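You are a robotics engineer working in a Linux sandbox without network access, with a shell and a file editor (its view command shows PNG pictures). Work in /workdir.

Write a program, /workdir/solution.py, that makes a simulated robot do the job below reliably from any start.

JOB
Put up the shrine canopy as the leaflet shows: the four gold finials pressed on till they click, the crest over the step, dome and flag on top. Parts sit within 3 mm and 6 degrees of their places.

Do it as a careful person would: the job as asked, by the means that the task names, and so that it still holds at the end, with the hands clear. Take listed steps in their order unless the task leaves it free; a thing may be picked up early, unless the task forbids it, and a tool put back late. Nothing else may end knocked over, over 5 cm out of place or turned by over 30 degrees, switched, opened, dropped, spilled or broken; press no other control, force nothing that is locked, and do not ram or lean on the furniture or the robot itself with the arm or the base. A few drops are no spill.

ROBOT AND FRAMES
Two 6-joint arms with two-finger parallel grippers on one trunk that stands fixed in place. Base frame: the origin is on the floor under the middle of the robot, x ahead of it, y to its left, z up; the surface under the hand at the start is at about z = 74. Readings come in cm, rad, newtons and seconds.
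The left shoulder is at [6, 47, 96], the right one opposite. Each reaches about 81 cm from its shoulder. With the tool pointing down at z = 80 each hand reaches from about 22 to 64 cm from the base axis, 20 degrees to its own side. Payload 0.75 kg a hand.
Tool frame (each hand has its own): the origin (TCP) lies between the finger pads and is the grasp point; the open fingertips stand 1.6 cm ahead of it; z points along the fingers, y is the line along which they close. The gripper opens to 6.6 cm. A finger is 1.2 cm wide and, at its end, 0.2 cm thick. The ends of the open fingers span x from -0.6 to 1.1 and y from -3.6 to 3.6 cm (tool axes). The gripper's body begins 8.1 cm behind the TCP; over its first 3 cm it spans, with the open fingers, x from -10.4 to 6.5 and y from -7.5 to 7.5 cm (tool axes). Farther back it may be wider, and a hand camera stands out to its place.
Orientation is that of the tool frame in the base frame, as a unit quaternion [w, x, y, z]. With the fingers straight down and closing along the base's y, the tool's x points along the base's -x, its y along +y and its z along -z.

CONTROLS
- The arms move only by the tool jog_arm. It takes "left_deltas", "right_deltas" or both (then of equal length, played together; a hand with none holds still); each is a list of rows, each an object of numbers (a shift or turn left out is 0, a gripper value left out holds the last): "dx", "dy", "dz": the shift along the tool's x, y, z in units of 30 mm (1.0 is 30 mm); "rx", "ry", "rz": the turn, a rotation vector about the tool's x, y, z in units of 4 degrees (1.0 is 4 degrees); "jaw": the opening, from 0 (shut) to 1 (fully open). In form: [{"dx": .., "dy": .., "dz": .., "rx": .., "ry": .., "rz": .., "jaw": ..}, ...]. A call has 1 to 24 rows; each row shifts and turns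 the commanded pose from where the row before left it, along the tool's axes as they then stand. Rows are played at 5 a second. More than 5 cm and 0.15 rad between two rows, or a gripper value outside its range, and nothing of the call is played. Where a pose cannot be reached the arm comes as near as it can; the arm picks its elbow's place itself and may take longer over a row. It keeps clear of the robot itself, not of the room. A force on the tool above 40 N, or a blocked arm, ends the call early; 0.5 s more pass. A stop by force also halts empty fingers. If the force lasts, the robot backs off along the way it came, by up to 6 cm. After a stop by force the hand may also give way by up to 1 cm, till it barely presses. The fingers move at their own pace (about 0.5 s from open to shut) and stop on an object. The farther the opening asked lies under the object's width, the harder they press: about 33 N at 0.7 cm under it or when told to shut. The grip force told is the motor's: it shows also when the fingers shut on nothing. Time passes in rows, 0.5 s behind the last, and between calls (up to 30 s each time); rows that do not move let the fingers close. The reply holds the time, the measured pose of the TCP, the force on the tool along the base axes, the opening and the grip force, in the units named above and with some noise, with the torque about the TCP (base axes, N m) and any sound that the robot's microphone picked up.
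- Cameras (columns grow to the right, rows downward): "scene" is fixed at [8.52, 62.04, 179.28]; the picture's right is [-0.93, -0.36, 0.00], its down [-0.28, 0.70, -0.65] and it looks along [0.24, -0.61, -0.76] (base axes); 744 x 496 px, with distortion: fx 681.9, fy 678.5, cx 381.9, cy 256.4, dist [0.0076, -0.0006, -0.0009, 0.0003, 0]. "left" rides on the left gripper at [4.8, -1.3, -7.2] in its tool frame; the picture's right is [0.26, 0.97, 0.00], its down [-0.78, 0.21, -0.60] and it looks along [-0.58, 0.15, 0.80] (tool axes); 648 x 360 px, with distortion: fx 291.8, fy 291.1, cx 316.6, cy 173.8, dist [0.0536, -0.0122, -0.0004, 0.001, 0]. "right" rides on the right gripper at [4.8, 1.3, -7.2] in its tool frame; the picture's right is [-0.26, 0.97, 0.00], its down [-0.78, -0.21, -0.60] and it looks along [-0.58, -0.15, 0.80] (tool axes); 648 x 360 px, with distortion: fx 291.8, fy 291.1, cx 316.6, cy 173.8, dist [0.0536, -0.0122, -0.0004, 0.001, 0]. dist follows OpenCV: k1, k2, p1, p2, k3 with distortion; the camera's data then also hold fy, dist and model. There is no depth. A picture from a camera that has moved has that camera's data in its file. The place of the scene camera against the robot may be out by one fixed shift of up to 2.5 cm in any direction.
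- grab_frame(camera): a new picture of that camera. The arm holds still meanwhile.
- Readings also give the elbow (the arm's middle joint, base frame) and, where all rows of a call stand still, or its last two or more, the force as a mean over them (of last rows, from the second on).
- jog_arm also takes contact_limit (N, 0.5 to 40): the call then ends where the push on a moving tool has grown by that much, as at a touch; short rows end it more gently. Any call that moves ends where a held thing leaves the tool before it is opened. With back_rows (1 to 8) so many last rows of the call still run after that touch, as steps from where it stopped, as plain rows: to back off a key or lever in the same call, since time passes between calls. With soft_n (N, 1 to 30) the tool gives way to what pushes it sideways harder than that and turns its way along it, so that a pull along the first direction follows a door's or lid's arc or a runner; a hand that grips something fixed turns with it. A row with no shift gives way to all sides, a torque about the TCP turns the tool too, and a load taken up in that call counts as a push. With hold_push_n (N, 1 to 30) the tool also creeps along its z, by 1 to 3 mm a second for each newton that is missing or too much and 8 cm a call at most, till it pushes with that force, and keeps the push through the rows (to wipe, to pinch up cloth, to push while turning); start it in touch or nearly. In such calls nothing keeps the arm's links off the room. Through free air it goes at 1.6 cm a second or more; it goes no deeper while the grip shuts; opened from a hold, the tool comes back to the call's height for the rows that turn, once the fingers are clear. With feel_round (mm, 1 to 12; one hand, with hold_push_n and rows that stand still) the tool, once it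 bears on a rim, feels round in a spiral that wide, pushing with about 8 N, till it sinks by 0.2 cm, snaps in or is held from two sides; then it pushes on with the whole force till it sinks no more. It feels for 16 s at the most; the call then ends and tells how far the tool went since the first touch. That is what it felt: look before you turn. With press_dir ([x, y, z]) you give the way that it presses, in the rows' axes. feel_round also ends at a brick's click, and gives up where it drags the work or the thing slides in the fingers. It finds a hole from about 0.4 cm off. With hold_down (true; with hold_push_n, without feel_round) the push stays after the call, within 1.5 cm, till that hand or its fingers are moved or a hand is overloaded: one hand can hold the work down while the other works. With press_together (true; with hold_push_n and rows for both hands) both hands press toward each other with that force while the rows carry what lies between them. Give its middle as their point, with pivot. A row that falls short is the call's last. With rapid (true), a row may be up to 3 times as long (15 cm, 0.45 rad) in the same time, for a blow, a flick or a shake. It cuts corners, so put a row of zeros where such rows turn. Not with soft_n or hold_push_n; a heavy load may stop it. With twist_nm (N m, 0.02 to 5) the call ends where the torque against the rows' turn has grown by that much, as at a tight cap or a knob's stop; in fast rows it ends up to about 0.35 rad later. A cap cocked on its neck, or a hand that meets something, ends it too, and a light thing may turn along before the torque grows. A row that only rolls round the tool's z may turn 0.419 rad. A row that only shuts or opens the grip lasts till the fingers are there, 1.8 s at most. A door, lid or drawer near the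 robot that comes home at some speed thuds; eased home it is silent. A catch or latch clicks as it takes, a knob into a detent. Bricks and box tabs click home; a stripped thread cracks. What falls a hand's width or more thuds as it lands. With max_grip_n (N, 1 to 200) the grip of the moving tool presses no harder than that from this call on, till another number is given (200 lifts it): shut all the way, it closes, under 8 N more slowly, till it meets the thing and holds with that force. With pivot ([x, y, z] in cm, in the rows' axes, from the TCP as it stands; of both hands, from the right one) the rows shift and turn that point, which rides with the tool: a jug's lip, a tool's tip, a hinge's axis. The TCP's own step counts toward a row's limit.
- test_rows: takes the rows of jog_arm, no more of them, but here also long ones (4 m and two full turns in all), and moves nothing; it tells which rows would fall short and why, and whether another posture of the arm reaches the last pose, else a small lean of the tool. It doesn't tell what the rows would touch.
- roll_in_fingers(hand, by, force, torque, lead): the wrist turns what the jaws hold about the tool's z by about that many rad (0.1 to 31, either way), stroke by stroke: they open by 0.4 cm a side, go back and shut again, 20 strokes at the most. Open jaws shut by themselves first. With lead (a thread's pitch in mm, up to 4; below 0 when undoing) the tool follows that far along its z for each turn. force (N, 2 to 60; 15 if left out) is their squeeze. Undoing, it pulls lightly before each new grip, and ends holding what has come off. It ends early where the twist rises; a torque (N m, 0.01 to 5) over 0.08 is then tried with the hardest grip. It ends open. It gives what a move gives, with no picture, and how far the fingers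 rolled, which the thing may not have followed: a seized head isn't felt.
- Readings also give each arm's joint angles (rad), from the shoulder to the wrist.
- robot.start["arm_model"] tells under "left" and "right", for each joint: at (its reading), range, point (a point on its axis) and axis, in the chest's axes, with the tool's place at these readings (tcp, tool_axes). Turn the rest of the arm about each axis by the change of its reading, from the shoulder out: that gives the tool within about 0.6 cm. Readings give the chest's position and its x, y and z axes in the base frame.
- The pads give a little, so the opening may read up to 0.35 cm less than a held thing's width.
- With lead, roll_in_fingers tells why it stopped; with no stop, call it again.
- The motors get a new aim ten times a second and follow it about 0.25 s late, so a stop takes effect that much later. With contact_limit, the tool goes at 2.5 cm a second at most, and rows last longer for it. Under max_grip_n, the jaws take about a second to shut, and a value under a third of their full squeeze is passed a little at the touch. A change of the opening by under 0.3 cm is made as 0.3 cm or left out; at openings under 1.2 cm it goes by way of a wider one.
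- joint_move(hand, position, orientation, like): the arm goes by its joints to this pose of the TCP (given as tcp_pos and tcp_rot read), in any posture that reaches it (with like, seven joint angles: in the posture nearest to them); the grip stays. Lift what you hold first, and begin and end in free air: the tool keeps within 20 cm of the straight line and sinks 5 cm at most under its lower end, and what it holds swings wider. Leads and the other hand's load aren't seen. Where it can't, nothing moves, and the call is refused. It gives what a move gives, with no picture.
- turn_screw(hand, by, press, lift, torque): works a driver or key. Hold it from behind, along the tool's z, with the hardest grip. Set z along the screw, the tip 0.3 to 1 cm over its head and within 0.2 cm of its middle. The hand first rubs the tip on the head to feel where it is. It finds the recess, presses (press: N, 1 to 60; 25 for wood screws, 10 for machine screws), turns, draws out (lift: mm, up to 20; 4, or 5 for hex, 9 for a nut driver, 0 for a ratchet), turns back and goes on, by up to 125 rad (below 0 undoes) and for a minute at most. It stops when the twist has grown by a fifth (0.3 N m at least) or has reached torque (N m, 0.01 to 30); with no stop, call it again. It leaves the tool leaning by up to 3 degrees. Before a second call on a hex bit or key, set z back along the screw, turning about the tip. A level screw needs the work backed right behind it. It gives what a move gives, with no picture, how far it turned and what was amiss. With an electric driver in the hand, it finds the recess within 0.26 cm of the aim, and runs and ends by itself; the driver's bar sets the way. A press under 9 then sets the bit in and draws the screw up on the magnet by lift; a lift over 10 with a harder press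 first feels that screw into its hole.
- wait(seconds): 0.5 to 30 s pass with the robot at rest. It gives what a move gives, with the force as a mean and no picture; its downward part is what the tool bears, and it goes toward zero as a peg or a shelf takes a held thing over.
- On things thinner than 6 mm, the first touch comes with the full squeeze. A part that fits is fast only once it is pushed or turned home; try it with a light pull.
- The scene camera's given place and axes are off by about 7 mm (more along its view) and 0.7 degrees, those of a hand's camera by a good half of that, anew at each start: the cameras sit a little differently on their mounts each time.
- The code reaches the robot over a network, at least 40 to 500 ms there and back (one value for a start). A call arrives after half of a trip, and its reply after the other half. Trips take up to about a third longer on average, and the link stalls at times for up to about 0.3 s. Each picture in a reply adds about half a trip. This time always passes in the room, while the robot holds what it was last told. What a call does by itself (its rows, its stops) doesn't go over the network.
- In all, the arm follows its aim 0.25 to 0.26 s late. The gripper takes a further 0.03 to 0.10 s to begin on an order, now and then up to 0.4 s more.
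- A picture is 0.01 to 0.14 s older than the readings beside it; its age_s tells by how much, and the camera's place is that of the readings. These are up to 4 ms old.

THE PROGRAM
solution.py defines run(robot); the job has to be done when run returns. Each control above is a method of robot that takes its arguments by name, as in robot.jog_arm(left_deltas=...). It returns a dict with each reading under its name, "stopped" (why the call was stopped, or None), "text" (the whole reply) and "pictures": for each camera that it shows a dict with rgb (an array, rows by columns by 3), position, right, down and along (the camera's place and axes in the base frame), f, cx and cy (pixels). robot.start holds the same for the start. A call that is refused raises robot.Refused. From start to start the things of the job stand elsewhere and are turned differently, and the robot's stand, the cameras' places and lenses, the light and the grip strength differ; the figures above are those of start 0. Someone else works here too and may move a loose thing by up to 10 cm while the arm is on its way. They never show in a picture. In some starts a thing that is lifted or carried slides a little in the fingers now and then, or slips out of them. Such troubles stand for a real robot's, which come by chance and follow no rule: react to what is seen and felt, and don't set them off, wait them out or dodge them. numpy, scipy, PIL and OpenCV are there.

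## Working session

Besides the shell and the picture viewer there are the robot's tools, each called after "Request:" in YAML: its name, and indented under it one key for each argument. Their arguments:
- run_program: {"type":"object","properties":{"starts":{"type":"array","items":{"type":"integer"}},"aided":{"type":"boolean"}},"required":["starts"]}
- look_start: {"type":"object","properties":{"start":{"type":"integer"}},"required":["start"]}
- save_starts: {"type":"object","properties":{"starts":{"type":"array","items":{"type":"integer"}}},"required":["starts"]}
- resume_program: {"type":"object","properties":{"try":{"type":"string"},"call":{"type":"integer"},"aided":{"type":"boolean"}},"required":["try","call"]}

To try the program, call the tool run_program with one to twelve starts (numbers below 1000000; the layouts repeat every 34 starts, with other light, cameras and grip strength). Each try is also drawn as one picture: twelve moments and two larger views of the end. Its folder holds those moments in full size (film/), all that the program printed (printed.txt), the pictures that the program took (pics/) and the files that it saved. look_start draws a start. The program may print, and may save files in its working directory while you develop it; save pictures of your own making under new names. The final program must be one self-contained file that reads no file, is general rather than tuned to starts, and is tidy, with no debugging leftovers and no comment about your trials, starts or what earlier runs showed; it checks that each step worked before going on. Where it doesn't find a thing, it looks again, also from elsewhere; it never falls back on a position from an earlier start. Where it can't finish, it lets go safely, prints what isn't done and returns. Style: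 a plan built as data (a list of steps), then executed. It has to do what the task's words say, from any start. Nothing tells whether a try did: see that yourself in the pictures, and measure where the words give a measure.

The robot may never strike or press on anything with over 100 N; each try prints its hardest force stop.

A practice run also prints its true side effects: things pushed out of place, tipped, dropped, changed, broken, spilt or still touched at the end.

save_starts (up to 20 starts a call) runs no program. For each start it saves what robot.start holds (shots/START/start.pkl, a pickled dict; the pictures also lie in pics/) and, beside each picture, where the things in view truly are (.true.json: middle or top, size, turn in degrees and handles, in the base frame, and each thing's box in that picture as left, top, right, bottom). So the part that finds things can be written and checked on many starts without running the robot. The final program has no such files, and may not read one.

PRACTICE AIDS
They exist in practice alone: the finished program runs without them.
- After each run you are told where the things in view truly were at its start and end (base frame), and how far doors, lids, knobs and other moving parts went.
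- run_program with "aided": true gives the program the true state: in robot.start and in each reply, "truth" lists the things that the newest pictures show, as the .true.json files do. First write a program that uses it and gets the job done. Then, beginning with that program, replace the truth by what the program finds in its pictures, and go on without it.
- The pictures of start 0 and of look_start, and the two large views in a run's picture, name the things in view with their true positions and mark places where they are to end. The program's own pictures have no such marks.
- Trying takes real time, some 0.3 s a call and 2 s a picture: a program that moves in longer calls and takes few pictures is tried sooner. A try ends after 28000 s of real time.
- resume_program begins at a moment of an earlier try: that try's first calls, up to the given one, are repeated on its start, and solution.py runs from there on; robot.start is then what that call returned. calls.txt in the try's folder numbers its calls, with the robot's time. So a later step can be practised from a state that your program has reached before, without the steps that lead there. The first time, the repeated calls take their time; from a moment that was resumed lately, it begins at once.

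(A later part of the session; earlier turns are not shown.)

```bash
cd /workdir && cat src/90_job.py src/95_plan.py
```

```text
# ---------------------------------------------------------------- the job

class Builder(Handler):
    """The steps of the job. A step that is done already does nothing, so the plan can be begun anew."""

    drawn, tray_home = False, None

    def recover(self, trouble):
        """Get the hands clear, and bring the model back in line with the table."""
        world = self.world
        for hand in HANDS:
            if self.held(hand) and world.gap[hand] < EMPTY:
                world.lose(self.held(hand))
        for hand in sorted(HANDS, key=lambda hand: bool(self.held(hand))):
            self.get_clear(hand)
        doubted = self.vouched = trouble.thing if isinstance(trouble, Astray) else None
        if doubted and doubted.parent in HANDS:
            if not self.confirm(doubted):
                self.lay_aside(doubted.parent)
        elif doubted and not doubted.lost:
            for thing in dict.fromkeys((doubted.root, doubted)):
                self.find(thing)
        for thing in world.things:
            if self.surveyed and thing.lost and thing.parent is None:
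                self.find(thing)

    def lay_aside(self, hand, routes=None):
        """Set a part down where neither the plinth nor the shrine will be; the screen goes back into its tray."""
        world, part = self.world, self.held(hand)
        if part.name == "screen":
            self.seat(part, Place(world.named("parts tray"), SCREEN_SLOT, SYMMETRY["screen"]), np.eye(4))
        elif world.named("roof").seat is not None:
            self.set_down(hand, routes, [])
        else:
            self.set_down(hand, routes, [world.named("plinth").pose] if self.drawn else self.plinth_way())

    def free_hands(self):
        for hand in filter(self.held, HANDS):
            self.lay_aside(hand)

    def seating_turn(self, hand, part, place):
        """The turn of the held part under which this hand can seat it best, and the cost."""
        costs = access(hand, part.name, place.needed(self.world, part), place.turns @ inv(part.pose),
                       np.full(len(place.turns), self.width[hand] + 0.1), self.obstacles([part]))
        return place.turns[costs.argmin()], costs.min()

    def take(self, parts, routes):
        """Pick up one of some like parts for a route or, if none allows that, in any way."""
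        for _ in range(5):
            self.free_hands()
            cost, hand, part, *grasp = self.choose(parts, routes)
            if np.isinf(cost) or len(self.failed[hand]) > 1:
                cost, hand, part, *grasp = self.choose(parts, dict.fromkeys(HANDS, grasps_of(part.name).costs))
            if np.isfinite(cost):
                with suppress(NoWay):
                    return self.pick(hand, part, *grasp)
            elif part.parent is None:
                self.pull_nearer(part)
        raise NoWay(f"no hand can take the {part.name}")

    def fetch(self, parts, place):
        """Get one of some like parts into a hand that can seat it; returns it and its turn."""
        routes, passes = self.routes(parts[0], place), 0
        for _ in range(10):
            part = next((part for part in parts if part.parent in HANDS), None)
            if part is None:
                on_base, on_table = ([part for part in parts if part.parent is on] for on in (place.base, None))
                self.take(on_base or on_table or parts, routes)
                continue
            hand = part.parent
            spin, cost = self.seating_turn(hand, part, place)
            cost += self.setbacks[hand]
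            if cost > 12 and passes < 3 and self.hand_over(hand, part, routes, cost):
                passes += 1
            elif np.isfinite(cost):
                return part, spin
            else:
                self.setbacks[hand] += 3
                routes, passes = self.routes(part, place), 0
                self.lay_aside(hand, routes)
        raise NoWay(f"found no grasp in which the {parts[0].name} can be seated")

    def offset(self, part, place):
        """The twist from a place to a part, under the turn that fits best; both faces of a plate look alike."""
        turns = SYMMETRY["railing"] if part.name in PLATES else place.turns
        off = inv(self.world.pose(place.base) @ place.seat @ turns) @ self.world.pose(part)
        return to_twist(off[off[:, 0, 0].argmax()]) * (1, 1, 1, 1, 1, part.name not in TURNED)

    def sits(self, part, place):
        off = self.offset(part, place)
        if part.name == "finial":
            return norm(off[:3] - (0, 0, CLICK)) < 0.45 and norm(off[3:]) < 10 * DEG
        off[3] *= 0.6 if part.name == "screen" else 1
        return norm(off[:3]) < 0.28 and norm(off[3:]) < (4 if part.name == "flag" else 5) * DEG

    def bring(self, parts, place):
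        part, spin = self.fetch(parts, place)
        self.seat(part, place, spin)

    def seat(self, part, place, spin):
        """Seat a held part at a place, under a turn, and see that it sits there."""
        world = self.world
        hand, seat = part.parent, place.seat if part.name in TURNED else place.seat @ spin
        seating, snaps = Seating(self, hand, part, place.base, place.seat @ spin), self.snaps
        self.setbacks[hand] += 2
        seating.run()
        self.setbacks.clear()
        if part.name == "finial" and self.snaps == snaps:
            self.press(hand, seating.seated(), PUSHES)
        else:
            self.relax(hand)
        rise = 0.06 + abs(seating.still_to_go()) / 2 + CLICK * (part.name == "finial")
        loose = spread(0.08, rise, 2, 4 if part.name == "flag" else 1)
        part.fast = self.snaps > snaps and part.name == "finial"
        world.put(part, seat, place.base, SEATED if part.fast else loose)
        self.let_go(hand)
        self.back_off(hand)
        self.look(hand, OTHER[hand])
        if not part.fast and (part.name in PLAY or not self.shows(part, 0.6) or not self.sits(part, place)):
            self.find(part)
        if not self.sits(part, place):
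            raise Trouble(f"the {part.name} does not sit in its place")
        self.vouched = None

    def fit(self, name, base, seat):
        """Fill a seat of the shrine, unless a part sits in it already."""
        world, place = self.world, Place(self.world.named(base), seat, SYMMETRY[name])
        parts = [thing for thing in world.things if thing.name == name]
        while not any(part.seat is seat for part in parts):
            part = next((part for part in parts if part.parent not in HANDS and self.sits(part, place)), None)
            if part is None:
                self.bring([part for part in parts if part.seat is None and not part.fast], place)
                continue
            if part.parent is not place.base:
                world.put(part, inv(world.pose(place.base)) @ world.pose(part), place.base, SEATED)
            part.seat = seat

    def best_hand(self, part, tools, gaps, extra=0):
        """The hand, and which of some tool poses, to work on a part with the finger tips."""
        obstacles = self.obstacles([part])
        costs = {hand: access(hand, part.name, np.eye(4), tools, gaps, obstacles) + strain(hand, tools)
                 + extra + self.setbacks[hand] for hand in HANDS}
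        hand = min(HANDS, key=lambda hand: costs[hand].min())
        if np.isinf(costs[hand].min()):
            raise NoWay(f"no hand can get at the {part.name}")
        self.setbacks[hand] += 2
        self.park(OTHER[hand])
        return hand, costs[hand].argmin()

    def set_upright(self, screen, place):
        """Centre the top of the screen between the finger tips, without squeezing it."""
        tools = place.needed(self.world, screen) @ ASTRIDE
        hand, index = self.best_hand(screen, tools, np.full(len(tools), SWAY))
        self.reach_for(hand, place.base, place.seat @ ASTRIDE[index], SWAY)
        self.jaws(hand, 0.8 + 1.4 * abs(ASTRIDE[index, 1, 2]))
        self.jaws(hand, opening(SWAY))
        self.world.put(screen, place.seat, place.base, SEATED)
        self.back_off(hand)

    def check_screen(self, base, seat):
        """Before the roof goes on, see whether a pillar has tipped the screen in its slot, and put that right."""
        world, screen = self.world, self.world.named("screen")
        place = Place(world.named(base), seat, SYMMETRY["screen"])
        if world.named("roof").parent is not None:
            return
        with suppress(NoWay):
            for tries_left in (3, 2, 1, 0):
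                world.put(screen, screen.pose, screen.parent, KNOCKED)
                self.find(screen)
                if not tries_left or not self.sits(screen, place) or abs(self.offset(screen, place)[3]) < 2.2 * DEG:
                    break
                self.set_upright(screen, place)
        self.setbacks.clear()
        self.fit("screen", base, seat)

    def press_shoulder(self, part):
        """Press on a finial's shoulder with the finger tips."""
        tools = self.world.pose(part) @ ON_SHOULDER
        hand, index = self.best_hand(part, tools, np.full(len(tools), KNOB), 15 * lean_of(tools @ DOWN) ** 2)
        tool = ON_SHOULDER[index]
        self.reach_for(hand, part, shift(0, 0, 0.3) @ tool, KNOB)
        self.jaws(hand, KNOB)
        part.fast = self.press(hand, self.world.pose(part) @ tool, PUSHES)
        self.jaws(hand, opening(KNOB))
        self.back_off(hand)

    def press_home(self, seat):
        """Press a finial that gave no snap again, until it gives one or is seen to be down."""
        part = next(thing for thing in self.world.things if thing.seat is seat)
        place = Place(part.parent, seat, SYMMETRY[part.name])
        for allowed in (0.06, 0.1, 0.14, 0.18):
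            if not part.fast:
                self.press_shoulder(part)
                self.world.put(part, seat, place.base, SEATED if part.fast else spread(0.05, CLICK, 2, 1))
            if not part.fast:
                self.find(part)
                if not self.sits(part, place):
                    raise Trouble("the finial has come off")
                part.fast = self.offset(part, place)[2] < allowed
        if not part.fast:
            raise Trouble("the finial does not snap home")
        part.seat = seat
        self.setbacks.clear()

    def plinth_way(self):
        """Poses of the plinth from where it is to where both arms reach it well, clear of the trays."""
        world, plinth = self.world, self.world.named("plinth")
        trays = Scene(world.placed(world.named(name) for name in BOARDS[:2]))
        goals = shift(max(33.0, world.trays_x() - 11), np.arange(-45, 20), TABLE) @ turn(2, -90 * DEG)
        ways = np.array([[between(plinth.pose, goal, share) for share in np.linspace(0, 1, 8)] for goal in goals])
        room = trays.room(carried(shape_balls(plinth.shape), ways))
        tight = np.maximum(0, np.minimum(0.5, room[:, 0]) - room.min(1)) + np.maximum(0, 1.5 - room[:, -1])
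        return ways[(np.abs(goals[:, 1, 3]) + 20 * tight).argmin()]

    def clear_way(self, name, height):
        """Move the dome or the flag if it is in the plinth's way or, after that, would end up behind the shrine."""
        world, thing = self.world, self.world.named(name)
        if any(other.seat is not None for other in world.things):
            return
        way = self.plinth_way()
        routes = self.routes(thing, Place(None, way[-1] @ shift(0, 0, height), SYMMETRY[name]))
        if thing.parent not in HANDS:
            swept = Scene([(SHAPES["plinth"], pose) for pose in way])
            if (self.route_cost(thing, world.pose(thing), routes, way) < 14 if self.drawn
                    else thing.parent or swept.room(carried(shape_balls(thing.shape), thing.pose)) > 2.5):
                return
        hole = Place(world.named("roof tray"), shift(*DOME_HOLE, TRAY_TOP), SYMMETRY[name])
        if name == "dome" and thing.parent is None and self.choose([thing], self.routes(thing, hole))[0] < 14:
            self.bring([thing], hole)
            return
        if thing.parent not in HANDS:
            self.take([thing], dict.fromkeys(HANDS, grasps_of(name).costs))
        self.lay_aside(thing.parent, routes)

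    def draw_plinth(self):
        plinth = self.world.named("plinth")
        goal = self.plinth_way()[-1]
        for _ in range(5):
            if apart_by(plinth.pose, goal) < (4.5 if self.drawn else 1.8):
                self.drawn = True
                return
            self.free_hands()
            self.draw(plinth, goal, [t for t in self.world.family(plinth) if t.name in ("plinth", "railing", "screen")])
        raise Trouble("the plinth does not come nearer")

    def draw_tray(self, goal):
        tray = self.world.named("parts tray")
        self.free_hands()
        self.draw(tray, goal, [thing for thing in self.world.family(tray) if thing.name == "railing"])

    def reach_screen(self, base, seat):
        """Draw the parts tray towards the left arm until that can take the screen."""
        world, tray, screen = self.world, self.world.named("parts tray"), self.world.named("screen")
        place = Place(world.named(base), seat, SYMMETRY["screen"])
        while screen.parent is tray and self.choose([screen], self.routes(screen, place))[0] > 12:
            self.tray_home = tray.pose if self.tray_home is None else self.tray_home
            if apart_by(tray.pose, self.tray_home) > 11:
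                return
            self.draw_tray(shift(*3.4 * unit(SHOULDER["left"][:2] - world.pose(screen)[:2, 3]), 0) @ tray.pose)

    def return_tray(self):
        tray = self.world.named("parts tray")
        for _ in range(4):
            if self.tray_home is None or norm((tray.pose - self.tray_home)[:2, 3]) < 3.8:
                self.tray_home = None
                return
            self.draw_tray(between(self.tray_home, tray.pose, 2.5 / apart_by(tray.pose, self.tray_home)))
        raise Trouble("the tray does not go back")

    def inspect(self):
        """Look the shrine over from both sides, and take the hands clear of it."""
        world = self.world
        for hand in HANDS:
            self.park(OTHER[hand])
            self.watch(hand, world.named("flag"), hand, stay=np.inf)
            self.look(hand)
            self.insist(*map(world.named, ("plinth", "roof", "crest", "dome", "flag")))
        for part in map(world.named, ("crest", "flag")):
            if not self.sits(part, Place(part.parent, part.seat, SYMMETRY[part.name])):
                part.seat = None
                raise Trouble(f"the {part.name} has shifted")
        for hand in HANDS:
            self.park(hand)

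    def give_up(self):
        """Let go of all that is held, on the table if there is no better place, and take the hands clear."""
        for hand in HANDS:
            with suppress(Trouble):
                self.get_clear(hand)
                if self.held(hand):
                    self.lay_aside(hand)
            with suppress(Trouble):
                self.get_clear(hand)
                if self.held(hand):
                    self.set_down(hand, None, [])
            with suppress(Trouble):
                self.park(hand)


def on_plinth(x, y, yaw=0):
    return "plinth", shift(x, y, PLINTH_TOP) @ turn(2, yaw * DEG)


def finial_steps(corner, x, y):
    seat = shift(x, y, ROOF_TOP)
    return [(f"{corner} finial", Builder.fit, ("finial", "roof", seat)),
            (f"press the {corner} finial home", Builder.press_home, (seat,))]


ROOF_SEAT = PLINTH_TOP + PILLAR_TOP
BACK = on_plinth(0, 5.9)
CLEAR_WAY = [
    ("get the flag out of the way", Builder.clear_way, ("flag", ROOF_SEAT + HUB_TOP + DOME_TOP)),
    ("get the dome out of the way", Builder.clear_way, ("dome", ROOF_SEAT + HUB_TOP)),
]
PLAN = [
    ("find the parts", Builder.survey, ()),
    *CLEAR_WAY,
    ("draw the plinth within reach", Builder.draw_plinth, ()),
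    *CLEAR_WAY,
    ("bring the screen within reach", Builder.reach_screen, BACK),
    ("back screen", Builder.fit, ("screen", *BACK)),
    ("put the tray back", Builder.return_tray, ()),
    ("right railing", Builder.fit, ("railing", *on_plinth(7.4, 0, 90))),
    ("left railing", Builder.fit, ("railing", *on_plinth(-7.4, 0, 90))),
    ("back right pillar", Builder.fit, ("pillar", *on_plinth(7.4, 5.9))),
    ("back left pillar", Builder.fit, ("pillar", *on_plinth(-7.4, 5.9))),
    ("front right pillar", Builder.fit, ("pillar", *on_plinth(7.4, -5.9))),
    ("front left pillar", Builder.fit, ("pillar", *on_plinth(-7.4, -5.9))),
    ("see that the screen is still upright", Builder.check_screen, BACK),
    ("roof", Builder.fit, ("roof", "plinth", shift(0, 0, ROOF_SEAT))),
    *finial_steps("back right", 7.4, 5.9),
    *finial_steps("front right", 7.4, -5.9),
    *finial_steps("back left", -7.4, 5.9),
    *finial_steps("front left", -7.4, -5.9),
    ("crest", Builder.fit, ("crest", "roof", shift(0, -6.8, ROOF_TOP))),
    ("dome", Builder.fit, ("dome", "roof", shift(0, 0, HUB_TOP))),
    ("flag", Builder.fit, ("flag", "dome", shift(0, 0, DOME_TOP))),
    ("look the shrine over", Builder.inspect, ()),
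]
ATTEMPTS = 8


def run(robot):
    """Go through the plan. After a trouble, sort things out and go through it again, which skips what is done."""
    builder, failures, trouble, at = Builder(robot), Counter(), None, 0
    while failures[at] < ATTEMPTS:
        try:
            if trouble:
                builder.recover(trouble)
            for at, (_, action, arguments) in enumerate(PLAN):
                action(builder, *arguments)
            print("The shrine canopy is up.")
            return
        except (Trouble, ValueError) as new:  # A fit or a search with nothing to go by raises a ValueError.
            print(f"{PLAN[at][0]}: {new}")
            failures[at] += 1
            trouble = new
    builder.give_up()
    print("Not done:", ", ".join(title for title, _, _ in PLAN[at:]))
```

```bash
cd /workdir && cat src/60_rig.py && cat dev/ed.py dev/build.sh dev/final.sh dev/sum.py
```

```text
# ---------------------------------------------------------------- moving the arms

DOWN = np.diag([-1.0, 1.0, -1.0, 1.0])
HOME = {hand: inverse(hand, shift(SHOULDER[hand] + (20, 0, 12)) @ DOWN)[0] for hand in HANDS}
ARM_BASE = Shape(box(-16, 9, -11, 11, -24, -13, ROBOT, "blank") + box(-6, 6, -6, 6, -13, 6, ROBOT, "blank"))
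TRUNK = Shape(box(0, 16.5, -47, 47, TABLE, 89.5, ROBOT, "blank"))
BASES = [(ARM_BASE, shift(SHOULDER[hand])) for hand in HANDS] + [(TRUNK, np.eye(4))]
# The joint that carries each mass, the place of the mass in that joint's frame, and the mass in kg.
MASSES = ((1, 0.55 * UPPER_ARM, 0.8), (2, (0, 0, 12), 0.35), (3, (0, 0, -5), 0.45), (5, (0, 0, 8), 0.8))
COMPLIANCE = np.array([3.6, 3.8, 2.2, 10, 7, 20]) / 1000  # rad per N m
FULL_GAP = 6.6


def friction_band(hand, joints):
    """Middle and half width of the band, beyond its aim, in which each joint comes to rest."""
    frames, torque = links(hand, joints), np.zeros(6)
    for link, centre, mass in MASSES:
        point = apply(frames[link], [centre])[0]
        for k in range(link + 1):
            torque[k] += np.cross(point - frames[k][:3, 3], (0, 0, -0.0981 * mass)) @ frames[k][:3, JOINT_AXES[k]]
    torque *= MIRROR[hand]
    middle = np.array([0, 2.5, 0, 0, 0, 0]) + torque * (0, 2.9, 1.5, 10, 9, 0)
    half = np.array([2.1, 8.6, 6.0, 2.5, 3.5, 2.0]) + np.abs(torque) * (0, 1.5, 0, 0, 0, 0)
    return middle / 1000, half / 1000


def wind_up(hand, joints, push):
    """How far the aim has to lie beyond each joint for the tool to push straight down with a force."""
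    force = -push * forward(hand, joints)[2, :3]
    return COMPLIANCE * (force @ jacobian(hand, joints)[:3]) / 100


def rows_between(start, goal):
    """Rows for jog_arm, none of them longer than one of its units."""
    units = np.repeat([3.0, 4 * DEG], 3)
    count = int(norm(to_twist(inv(start) @ goal) / units)) + 1
    poses = [between(start, goal, k / count) for k in range(count + 1)]
    return [dict(zip(("dx", "dy", "dz", "rx", "ry", "rz"), (to_twist(inv(a) @ b) / units).tolist()))
            for a, b in zip(poses, poses[1:])]


class Rig:
    """The robot's controls, in terms of true poses in the model."""

    def __init__(self, robot):
        self.robot, self.world = robot, World(robot.start)
        self.aim, self.reply = dict(self.world.joints), robot.start
        self.backdrop, self.snaps = shift(52, 0, TABLE), 0
        self.view, self.sights, self.vouched = None, [], None

    def call(self, control, **arguments):
        try:
            reply = getattr(self.robot, control)(**arguments)
        except self.robot.Refused as refusal:
            raise NoWay(f"{control} was refused: {refusal}") from None
        self.world.read(reply)
        self.reply = reply
        self.snaps += "snap" in str(reply.get("heard"))
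        if reply["stopped"] or "out of reach" in reply["text"]:
            self.aim = dict(self.world.joints)
            raise Trouble(reply["stopped"] or "an arm fell short of its aim")

    def posture(self, hand):
        return self.world.joints[hand] + self.world.errors[hand][0]

    def held(self, hand):
        return next((thing for thing in self.world.things if thing.parent == hand), None)

    def obstacles(self, without):
        """All that is in the way but the arms and some things."""
        world = self.world
        return (world.placed([t for t in world.things if t not in without]) + BASES + [(BACKDROP, self.backdrop)]
                + [(UNKNOWN, np.eye(4))] * world.blind())

    def room(self, hand, more=()):
        world, back = self.world, inv(self.world.tool(hand))
        load = [(shape, back @ pose) for shape, pose in world.placed(world.family(hand))]
        placed = self.obstacles(world.family(hand)) + world.robot_shapes(OTHER[hand]) + list(more)
        return Room(hand, placed, world.gap[hand], load)

    def aims(self, hand, postures):
        """Aims that lead through true postures, each after one that takes up the joints' slack."""
        aims, before, aim = [], self.world.joints[hand], self.aim[hand]
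        for joints in np.asarray(postures) - self.world.errors[hand][0]:
            middle, half = friction_band(hand, joints)
            way = np.clip((joints - before) / 0.004, -1, 1)
            lead = way * half - middle + (1 - np.abs(way)) * np.clip(aim - before + middle, -half, half)
            aims.append((before + lead, joints + lead))
            before, aim = joints, joints + lead
        return aims

    def swing(self, hand, aim):
        """Move by the joints. A move that is refused is made in halves, and at last by jogging."""
        tool = forward(hand, aim)
        try:
            self.call("joint_move", hand=hand, position=tool[:3, 3].tolist(), like=np.insert(aim, 2, 0).tolist(),
                      orientation=np.roll(Rotation.from_matrix(tool[:3, :3]).as_quat(), 1).tolist())
            self.aim[hand] = aim
        except NoWay:
            if np.abs(aim - self.aim[hand]).max() < 0.2:
                self.play(hand, [aim])
            else:
                self.swing(hand, (self.aim[hand] + aim) / 2)
                self.swing(hand, aim)

    def travel(self, hand, goal):
        """Go to a posture on a free path."""
        for posture in self.room(hand).path(self.posture(hand), goal):
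            start = self.posture(hand)
            tools = forward(hand, np.array([start, (start + posture) / 2, posture]))[:, :3, 3]
            bulge = tools[1] - (tools[0] + tools[2]) / 2
            parts = 1 + int(max(norm(bulge) / 9, -bulge[2] / 2.5))
            for part in range(1, parts + 1):
                self.swing(hand, self.aims(hand, [start + (posture - start) * part / parts])[0][1])
        self.rest()

    def park(self, hand):
        if np.abs(self.posture(hand) - HOME[hand]).max() > 0.15:
            self.travel(hand, HOME[hand])

    def rest(self):
        self.call("wait", seconds=0.5)

    def play(self, hand, aims, pause=1):
        """Jog through aims, and let the arm come to rest."""
        tools = forward(hand, np.array([self.aim[hand], *aims]))
        rows = [row for a, b in zip(tools, tools[1:]) for row in rows_between(a, b)] + [{}] * pause
        for first in range(0, len(rows), 24):
            self.call("jog_arm", **{f"{hand}_deltas": rows[first:first + 24]})
        self.aim[hand] = aims[-1]

    def relax(self, hand):
        """Take all push off the tool, and leave it where it is."""
        joints = self.world.joints[hand]
        self.play(hand, [joints - friction_band(hand, joints)[0]])

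    def glide(self, hand, goal, step=1.0, pivot=(0, 0, 0), push=0):
        """Take the tool straight to a pose nearby, and push down there; a turn is about a point in its frame."""
        now, lever = self.world.tool(hand), shift(pivot)
        twist = to_twist(inv(now @ lever) @ goal @ lever)
        count = int(max(norm(twist[:3]), norm(twist[3:]) * 20) / step) + 1
        model = inv(now) @ forward(hand, self.posture(hand))
        postures = [self.posture(hand)]
        for share in np.arange(1, count + 1) / count:
            joints, apart = solve(hand, now @ lever @ from_twist(share * twist) @ inv(lever) @ model, postures[-1])
            if apart > 1.2:
                raise Trouble(f"the {hand} arm cannot follow a straight line there")
            postures.append(joints)
        pairs = self.aims(hand, postures[1:])
        forces = np.linspace(0, push, 1 + (push + 2) // 3)[1:]
        ramp = [pairs[-1][1] + wind_up(hand, postures[-1], force) for force in forces]
        self.play(hand, [pairs[0][0]] + [aim for _, aim in pairs] + ramp, 4 if push else 1)

    def push_on(self, hand):
        return self.reply[f"{hand}_contact_force"][2]

    def press(self, hand, goal, pushes):
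        """Push down at a pose, harder each time, until a snap is heard; tell whether one was."""
        before = self.snaps
        with suppress(Trouble):
            for push in pushes:
                self.glide(hand, goal, push=push)
                if self.snaps > before or self.push_on(hand) > 29 or self.world.tool(hand)[2, 3] < goal[2, 3] - 0.6:
                    break
        self.relax(hand)
        return self.snaps > before

    def nudge(self, hand, step):
        """Shift the aim without turning it, which disturbs the arm least."""
        count = int(norm(step) / 0.4) + 1
        tools = shift(np.outer(np.arange(1, count + 1) / count, step)) @ forward(hand, self.aim[hand])
        aims, apart = solve(hand, tools, self.aim[hand])
        if apart.max() > 1.2:
            raise Trouble(f"the {hand} arm cannot reach on")
        self.play(hand, aims)

    def jaws(self, hand, gap):
        """Open or shut the fingers; after a stop on the way they are told again."""
        rows = {f"{hand}_deltas": [{"jaw": float(np.clip(gap / FULL_GAP, 0, 1))}, {}]}
        try:
            self.call("jog_arm", **rows)
        except Trouble:
            self.call("jog_arm", **rows)

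    def look(self, *hands):
        """Take pictures and fit the model to them."""
        world, self.sights = self.world, []
        for hand in hands:
            self.view = View(hand, world.lens[hand], self.robot.grab_frame(camera=hand)["pictures"][hand]["rgb"])
            seen = world.update(self.view)
            for part in filter(None, map(self.held, HANDS)):
                seen.update(follow_in_grip(world, self.view, part, *world.tally(seen, part)))
            self.sights.append(seen)

    def shows(self, thing, enough=0.45):
        """Whether the fullest view of the last look bears out the thing's pose; None if it doesn't tell."""
        matched, expected = max((self.world.tally(seen, thing) for seen in self.sights), key=lambda tally: tally[1])
        if expected < 14 or 0.3 <= matched / expected <= enough:
            return None
        return bool(matched > enough * expected)

    def insist(self, *things):
        """Raise if the last look speaks against a thing, unless other views have just vouched for it."""
        for thing in things:
            if thing is not self.vouched and self.shows(thing) is False:
                raise Astray(thing)


def sub(path,a,b):
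    path='/workdir/src/'+[f for f in __import__('os').listdir('/workdir/src') if f.startswith(path)][0]
    s=open(path).read(); assert s.count(a)==1,(path,a,s.count(a)); open(path,'w').write(s.replace(a,b))
def between(path,a,z,b):
    """replace from the start of text a up to (not including) text z"""
    path='/workdir/src/'+[f for f in __import__('os').listdir('/workdir/src') if f.startswith(path)][0]
    s=open(path).read(); assert s.count(a)==1,(path,a,s.count(a)); i=s.index(a); j=s.index(z,i+1) if z else len(s); open(path,'w').write(s[:i]+b+s[j:])
#!/bin/bash
# build.sh [extra files]: src + harness -> dev/lib.py and (with extras) solution.py
cd /workdir; cat src/*.py dev/spy.py > dev/lib.py
cat src/*.py dev/spy.py "$@" > solution.py
#!/bin/bash
cd /workdir; cat src/*.py > solution.py
"""sum.py run: troubles and final truth check of each start of a run"""
import sys,glob,pickle,numpy as np,re
def check(T):
    g=lambda n:[t for t in T if t['name']==n]; p=g('canopy plinth')[0]; a=np.radians(p['yaw']); R=np.array([[np.cos(a),-np.sin(a)],[np.sin(a),np.cos(a)]])
    loc=lambda t:np.r_[R.T@(np.array(t['centre'][:2])-p['centre'][:2])-(0,.9),t['centre'][2]]
    C=[(x,y) for x in(-7.4,7.4) for y in(-5.9,5.9)]; bad=[]
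    want=[('pillar',(x,y,83.2)) for x,y in C]+[('gold finial',(x,y,91.7)) for x,y in C]+[('back screen',(0,5.9,81.5)),('side railing',(7.4,0,78)),('side railing',(-7.4,0,78)),('canopy roof',(0,0,90.7)),('crest',(0,-6.8,91.6)),('dome',(0,0,94.3)),('saffron flag',(1.35,0,99.4))]
    for n,w in want:
        ts=g(n)
        if not ts: bad.append(n+'?'); continue
        t=min(ts,key=lambda t:np.linalg.norm(loc(t)-w)); d=loc(t)-w
        if np.linalg.norm(d)>.27 or t['tilt']>3 or ('finial' in n and d[2]>.05): bad.append('%s%s'%(n.split()[-1],np.round(d,1)))
    for n in('back screen','crest','canopy roof'):
        for t in g(n):
            if abs((t['yaw']-p['yaw']+180)%360-180)>4: bad.append('%s YAW %d'%(n,t['yaw']-p['yaw']))
    f=g('saffron flag'); return bad,(f[0]['yaw']-p['yaw']) if f else None
for r in sorted(glob.glob('/workdir/runs/%s*'%sys.argv[1])):
    L=open(r+'/log.txt').read().split('\n'); step=''
    try:
        P=pickle.load(open(r+'/log.pkl','rb')); T=[rep['truth'] for _,_,rep in P if rep.get('truth')]
        res=check(T[-1]) if T else 'unaided'
    except Exception as e: res=repr(e)
    print('##',r.split('/')[-1],L[-2].strip()[:40],'bad,flagyaw',res)
    last=None
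    for l in L:
        if '==' in l: step=l.split('==')[1].split(' t ')[0]
        if 'TROUBLE' in l or ('TEXT' in l and 'snap' not in l) or 'Error' in l:
            s=l.replace('!! TROUBLE ','').replace('fit bring ','')[:170]
            if s[5:]!=last: print('  ',s,'@'+step)
            last=s[5:]
```

```bash
cd /workdir && cat src/80_handling.py src/00_head.py
```

```text
# ---------------------------------------------------------------- handling the parts

GRIPPED = np.array([0.15, 0.08, 0.15, 1.2 * DEG, 2.5 * DEG, 1.2 * DEG])
SLIPPED = np.array([0.1, 0.015, 0.1, 0.3 * DEG, 1.5 * DEG, 0.3 * DEG])
BUMPED = spread(0.06, 0.002, 0.01, 0.3)
KNOCKED = spread(0.06, 0.04, 3, 0.6)
SEEN_FROM_AFAR = spread(0.07, 0.02, 1.2, 1.0)
EMPTY = 0.15
# A finial is too small for two hands; it passes from one to the other by way of these spots on the roof.
RELAY = shift([-6.2, 6.2], 0, ROOF_TOP)


@dataclass
class Place:
    """A seat on a base, and the turns of a part under which it fits there."""
    base: Thing
    seat: np.ndarray
    turns: np.ndarray

    def needed(self, world, part):
        """How far a hand has to bring a part; the flag drops the last bit."""
        return world.pose(self.base) @ self.seat @ shift(0, 0, 0.35 * (part.name == "flag"))


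class Handler(Scout):
    """Takes parts, passes them from hand to hand, and draws boards over the table."""

    def __init__(self, robot):
        super().__init__(robot)
        self.width, self.setbacks = dict.fromkeys(HANDS, 0.0), Counter()
        self.failed = {hand: [] for hand in HANDS}

    def taking_costs(self, hand, part, pose, more=()):
        """What each grasp costs with a part at a pose; those like one that just failed cost more."""
        grasps = grasps_of(part.name)
        costs = access(hand, part.name, pose, grasps.tools, grasps.widths, self.obstacles([part]) + list(more))
        costs += strain(hand, pose @ grasps.tools)
        for tool in self.failed[hand]:
            costs += 4 * np.exp(-norm((pose @ grasps.tools - tool) * (1, 1, 1, 0.1), axis=(1, 2)) ** 2)
        return costs

    def placing_costs(self, hand, part, poses):
        """What it costs, for each grasp, to leave a part in the best of some poses."""
        grasps = grasps_of(part.name)
        return grasps.costs + grasps.best_of_kind(np.min([self.taking_costs(hand, part, pose) for pose in poses], 0))

    def routes(self, part, place):
        """For each hand and grasp, what it costs to get from there to a place, with two hand-overs at most."""
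        poses = [place.needed(self.world, part)]
        direct = {hand: self.placing_costs(hand, part, poses) + self.setbacks[hand] for hand in HANDS}
        if part.name == "finial":
            poses = self.world.pose(place.base) @ RELAY
            return {hand: np.minimum(direct[hand], self.placing_costs(hand, part, poses) + HAND_OVER - 1)
                    for hand in HANDS}
        return with_hand_over(part.name, with_hand_over(part.name, direct))

    def choose(self, parts, routes):
        """The least cost of taking one of some parts on a route, and the hand, part, leaning and grasp for it."""
        takes = []
        for part, hand in product(parts, HANDS):
            for lean, extra in leanings(part):
                costs = extra + self.taking_costs(hand, part, self.world.pose(part) @ lean) + routes[hand]
                takes.append((costs.min(), hand, part, lean, costs.argmin()))
        return min(takes, key=lambda take: take[0])

    def route_cost(self, part, pose, routes, way):
        """The least cost of taking a part from a pose once the shrine stands at the end of the plinth's way."""
        shrine = [(SHRINE, end) for end in way[-1:]]
        return min((self.taking_costs(hand, part, pose, shrine) + routes[hand]).min() for hand in HANDS)

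    def reach_for(self, hand, part, grasp, width):
        """Bring the open fingers round a part, guided by their own camera."""
        world, planned = self.world, self.world.pose(part) @ grasp
        joints, cost = solve(hand, planned)
        joints, apart = solve(hand, planned @ shift(0, 0, -BACK_OFF), joints)
        if np.isinf(cost + apart):
            raise NoWay(f"the {part.name} is out of reach")
        self.jaws(hand, opening(width))
        self.travel(hand, joints)
        if part.parent not in HANDS:
            world.loosen(part, SEEN_FROM_AFAR)
        for stages in ((BACK_OFF, 2.0), (0,)):
            self.look(hand)
            if norm((world.pose(part) @ grasp - planned)[:3, 3]) > 1.5:
                raise Trouble(f"the {part.name} has moved")
            if stages[0]:
                self.insist(part)
            for back in stages:
                if not self.close_in(hand, world.pose(part) @ grasp, back):
                    raise Astray(part)

    def close_in(self, hand, goal, back):
        """Take the tool to a pose, or so far back from it; tell whether nothing held it off."""
        goal = goal @ shift(0, 0, -back)
        for move in range(3):
            miss = (inv(self.world.tool(hand)) @ goal)[:3, 3]
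            off = norm(miss * (1, 1, 0 if back else 1))
            if move and (abs(miss[2]) > 1.2 or self.push_on(hand) > 20):
                self.relax(hand)
                return norm(miss) < 0.5
            if off < (0.3 if back == BACK_OFF else 0.13) and abs(miss[2]) < 0.8:
                break
            if move:
                self.nudge(hand, goal[:3, 3] - self.world.tool(hand)[:3, 3])
            else:
                self.glide(hand, goal)
        return True

    def grip(self, hand, part, grasp, width):
        """Shut the fingers; they centre the part and turn it to lie flat between them."""
        world = self.world
        self.jaws(hand, 0)
        self.width[hand] = world.gap[hand]
        if not max(0.05, width - 0.55) < world.gap[hand] < width + 0.35:
            self.jaws(hand, opening(width))
            raise Astray(part)
        off = to_twist(inv(world.tool(hand)) @ world.pose(part) @ grasp)
        return from_twist(off * (1, 0, 1, 0, 1, 0)) @ inv(grasp)

    def pick(self, hand, part, lean, index):
        world, grasps = self.world, grasps_of(part.name)
        grasp, width, base = grasps.tools[index], grasps.widths[index], part.parent
        self.park(OTHER[hand])
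        self.failed[hand].append(world.pose(part) @ grasp)
        self.reach_for(hand, part, lean @ grasp, width + 2 * norm((lean @ grasp - grasp)[:3, 3]))
        world.put(part, self.grip(hand, part, lean @ grasp, width) @ lean, hand, GRIPPED)
        self.lift(hand)
        self.failed = {hand: [] for hand in HANDS}
        if base is not None:
            world.loosen(base.root, 2 * BUMPED)
        self.look(hand)

    def pull_nearer(self, part):
        """Pinch a loose part askew, where no proper grasp reaches it, and pull it towards the shoulder."""
        world, grasps, takes = self.world, grasps_of(part.name), []
        tools = part.pose @ grasps.tools
        tips, widths = shift(apply(tools, [(0, 0, 1.2)])[:, 0]), grasps.widths + 0.7
        for hand, swivel in product(HANDS, (-45, -30, -15, 15, 30, 45)):
            askew = tips @ turn(2, swivel * DEG) @ inv(tips) @ tools
            costs = abs(swivel) / 10 + access(hand, part.name, np.eye(4), askew, widths, self.obstacles([]))
            takes.append((costs.min(), hand, askew[costs.argmin()], widths[costs.argmin()]))
        cost, hand, tool, width = min(takes, key=lambda take: take[0])
        if np.isinf(cost):
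            raise NoWay(f"no hand can reach the {part.name}")
        self.park(OTHER[hand])
        self.reach_for(hand, part, inv(part.pose) @ tool, width)
        self.jaws(hand, 0)
        step = shift(*5 * unit((SHOULDER[hand] - tool[:3, 3])[:2]), 0)
        self.glide(hand, shift(0, 0, 0.4) @ step @ world.tool(hand))
        self.jaws(hand, opening(width))
        world.put(part, step @ part.pose, None, spread(1.0, 0.2, 5, 20))
        self.back_off(hand)
        self.find(part)

    def let_go(self, hand):
        self.jaws(hand, opening(self.width[hand] + 0.1))

    def lift(self, hand):
        """Draw the held part out of its seat and up; at the end of the arm's reach, also a little inwards."""
        for height in (DEPTH[self.held(hand).name] + 0.3, LIFT - 0.3):
            goal = shift(0, 0, height) @ self.world.tool(hand)
            short = max(0, 0.45 - inverse(hand, goal)[1])
            self.glide(hand, shift(short * unit(SHOULDER[hand] - goal[:3, 3])) @ goal, step=0.6)

    def back_off(self, hand):
        self.glide(hand, self.world.tool(hand) @ shift(0, 0, -BACK_OFF))

    def get_clear(self, hand):
        """Take a hand out of a tight spot: straight up with a part, backwards without."""
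        part, gap = self.held(hand), self.world.gap[hand]
        if not part and gap > EMPTY and self.reply[f"{hand}_finger_force"] > 4:
            self.jaws(hand, opening(gap))
        if self.room(hand).at(self.posture(hand)) < 1.0:
            with suppress(Trouble):
                if part:
                    self.lift(hand)
                else:
                    self.back_off(hand)

    def free_spots(self, part, way):
        """Poses in which a part can rest off the plinth's way; a finial also on the roof, the roof only on its tray."""
        world = self.world
        if part.name == "roof":
            return world.pose(world.named("roof tray")) @ ROOF_SPOT @ turn(2, np.arange(-12, 13, 4) * DEG)
        rests = np.concatenate([turn(2, RNG.uniform(0, 7, 1500)) @ poses[0] for poses, _ in resting_poses(part.name)])
        left, right = (world.named(name).pose[1, 3] for name in BOARDS[:2])
        spots = RNG.uniform((-17, right - 25, 0), (12, left + 25, 0), (len(rests), 3)) + (world.trays_x(), 0, TABLE)
        taken = Scene(self.obstacles(world.family(part)) + [(SHRINE, pose) for pose in way], hulls=True)
        poses = shift(spots) @ rests
        poses = poses[taken.room(carried(shape_balls(part.shape), poses)) > 2.5]
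        if part.name == "finial" and not len(way):
            roof = world.pose(world.named("roof"))
            poses = np.concatenate([roof @ spot @ SYMMETRY[part.name] for spot in RELAY] + [poses])
        return poses

    def set_down(self, hand, routes, way):
        """Lay a held part on a free spot from which, given routes, it can be taken on one."""
        world, part = self.world, self.held(hand)
        poses = shift(0, 0, 0.15) @ self.free_spots(part, way)
        tools = poses @ inv(part.pose)
        costs = access(hand, part.name, np.eye(4), tools, np.full(len(tools), self.width[hand] + 0.1),
                       self.obstacles(world.family(part)))
        spots = np.nonzero(costs < costs.min(initial=np.inf) + 4)[0][:40]
        costs = [costs[k] + (self.route_cost(part, poses[k], routes, way) if routes else 0) for k in spots]
        if not np.isfinite(costs).any():
            raise NoWay(f"there is no spot to lay the {part.name} on")
        tool = tools[spots[np.argmin(costs)]]
        self.park(OTHER[hand])
        self.travel(hand, solve(hand, shift(0, 0, 3) @ tool, solve(hand, tool)[0])[0])
        self.look(hand)
        self.glide(hand, tool)
        self.let_go(hand)
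        world.put(part, world.pose(part), None, spread(0.7, 0.3, 8, 8))
        self.back_off(hand)
        self.find(part)

    def meeting(self, giver, part, grasp):
        """A posture of the giving arm in which the other can come for the part in a grasp."""
        taker, count, front = OTHER[giver], 4000, self.world.trays_x() - 12
        poses = shift(RNG.uniform((front, -20, 88), (front + 16, 20, 112), (count, 3)))
        poses[:, :3, :3] = Rotation.random(count, RNG).as_matrix()
        beside = norm((poses - self.world.named("plinth").pose)[:, :2, 3], axis=1)
        cost, postures = 0.06 * (poses[:, 2, 3] - 88) + 0.15 * np.maximum(0, 16 - beside), {}
        for hand, tool in ((giver, inv(part.pose)), (taker, grasp)):
            joints, awkward = solve(hand, poses @ tool)
            back, apart = solve(hand, poses @ tool @ shift(0, 0, -BACK_OFF), joints)
            cost += awkward + np.where((apart < 0.8) & (back[:, 4] * joints[:, 4] > 0.05), 0, np.inf)
            postures[hand] = np.stack([joints, back], 1)
        cost += 0.1 * np.abs(postures[giver][:, 0] - self.posture(giver)).sum(1)
        rooms = {giver: Room(giver, self.obstacles([part]), self.width[giver], [(part.shape, part.pose)]),
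                 taker: Room(taker, self.obstacles([part]), FULL_GAP)}
        for k in np.argsort(cost)[:min(60, np.isfinite(cost).sum())]:
            arm = Room(taker, [(ARM, links(giver, postures[giver][k, 0])[3])], FULL_GAP)
            if all(rooms[h].at(postures[h][k], 4).min() > 3 for h in HANDS) and arm.at(postures[taker][k]).min() > 2:
                return postures[giver][k, 0]
        return None

    def hand_over(self, giver, part, routes, limit):
        """Pass a part to the other hand if a route from there costs less than a limit; tell whether it did."""
        world, grasps, taker = self.world, grasps_of(part.name), OTHER[giver]
        costs = HAND_OVER + routes[taker] + clash(part.name, inv(part.pose), self.width[giver] + 0.1)
        for index in np.argsort(costs)[:min(12, (costs < limit).sum())]:
            grasp, width = grasps.tools[index], grasps.widths[index]
            posture = self.meeting(giver, part, grasp)
            if posture is not None:
                break
        else:
            return False
        self.park(taker)
        self.travel(giver, posture)
        world.loosen(part, SLIPPED)
        self.look(giver)
        self.watch(taker, part, taker, grasp[:3, 3])
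        self.look(taker)
        self.reach_for(taker, part, grasp, width)
        world.put(part, self.grip(taker, part, grasp, width), taker, GRIPPED)
        self.let_go(giver)
        self.back_off(giver)
        self.look(giver, taker)
        return True

    def handle_for(self, board, goal, handles):
        """The handle, hand and grasp to draw a board with, and how far towards a pose they take it."""
        world = self.world
        for share in (1, 0.6, 0.3):
            end, takes = between(board.pose, goal, share), []
            for handle, hand in product(handles, HANDS):
                grasps, there = grasps_of(handle.name), end @ inv(board.pose) @ world.pose(handle)
                costs = self.taking_costs(hand, handle, world.pose(handle)) + access(
                    hand, handle.name, there, grasps.tools, grasps.widths, self.obstacles(world.family(board)))
                takes.append((costs.min(), handle, hand, costs.argmin(), end))
            cost, *best = min(takes, key=lambda take: take[0])
            if cost < 9:
                return best
        raise NoWay(f"the {board.name} cannot be drawn")

    def draw(self, board, goal, handles):
        """Draw a board over the table towards a pose, holding it by itself or by a part on it."""
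        world = self.world
        handle, hand, index, end = self.handle_for(board, goal, handles)
        grasp, width = grasps_of(handle.name).tools[index], grasps_of(handle.name).widths[index]
        self.park(OTHER[hand])
        way = np.array([between(board.pose, end, share) for share in (0, 0.5, 1)])
        tools = way @ inv(board.pose) @ world.pose(handle) @ grasp
        self.watch(OTHER[hand], board, None, work=[tools, tools @ shift(0, 0, -BACK_OFF - 3)])
        self.reach_for(hand, handle, grasp, width)
        self.grip(hand, handle, grasp, width)
        hold, height = inv(board.pose) @ world.tool(hand), world.tool(hand)[2, 3]
        try:
            for _ in range(int(apart_by(board.pose, end) / 2.5) + 2):
                left = apart_by(board.pose, end)
                if left < 0.8:
                    break
                pose = between(board.pose, end, min(1 + 0.4 / left, 3.5 / left))
                tool = pose @ hold
                tool[2, 3] = height + 0.1
                self.glide(hand, tool, step=0.6)
                board.pose = pose
                world.loosen(board, spread(0.4, 0.05, 0.5, 3))
                self.look(hand, OTHER[hand])
                self.insist(board)
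                if world.gap[hand] < self.width[hand] - 0.5:
                    raise Trouble(f"the {board.name} slipped from the fingers")
            self.relax(hand)
            self.jaws(hand, opening(width))
        finally:
            level = shift(*board.pose[:2, 3], TABLE) @ turn(2, heading(board.pose[:, 0]))
            world.put(board, level, None, ON_TABLE)
        self.back_off(hand)
        self.look(hand, OTHER[hand])


"""Put up the shrine canopy with two arms and their hand cameras.

The program keeps a model of the table: every part as a few convex pieces, and a
Kalman filter over their poses and the errors of both arms, fed by the edges in each
picture. Grasps, hand-overs and paths are planned in that model. The job itself is the
list PLAN at the end of the file. Lengths are in cm, angles in rad unless noted.
"""
from collections import Counter
from contextlib import suppress
from dataclasses import dataclass
from functools import cache
from itertools import product

import cv2
import numpy as np
from numpy.linalg import inv, norm
from scipy.sparse.csgraph import dijkstra
from scipy.spatial.transform import Rotation

cv2.setNumThreads(1)
RNG = np.random.default_rng(0)
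DEG = np.pi / 180
TABLE = 74.0
HANDS = ("left", "right")
OTHER = {"left": "right", "right": "left"}


class Trouble(Exception):
    """A step did not go as planned; it may be tried again."""


class NoWay(Trouble):
    """No grasp or path was found."""


class Astray(Trouble):
    """A thing is not where the model has it."""

    def __init__(self, thing):
        super().__init__(f"the {thing.name} is not where it was")
        self.thing = thing
```

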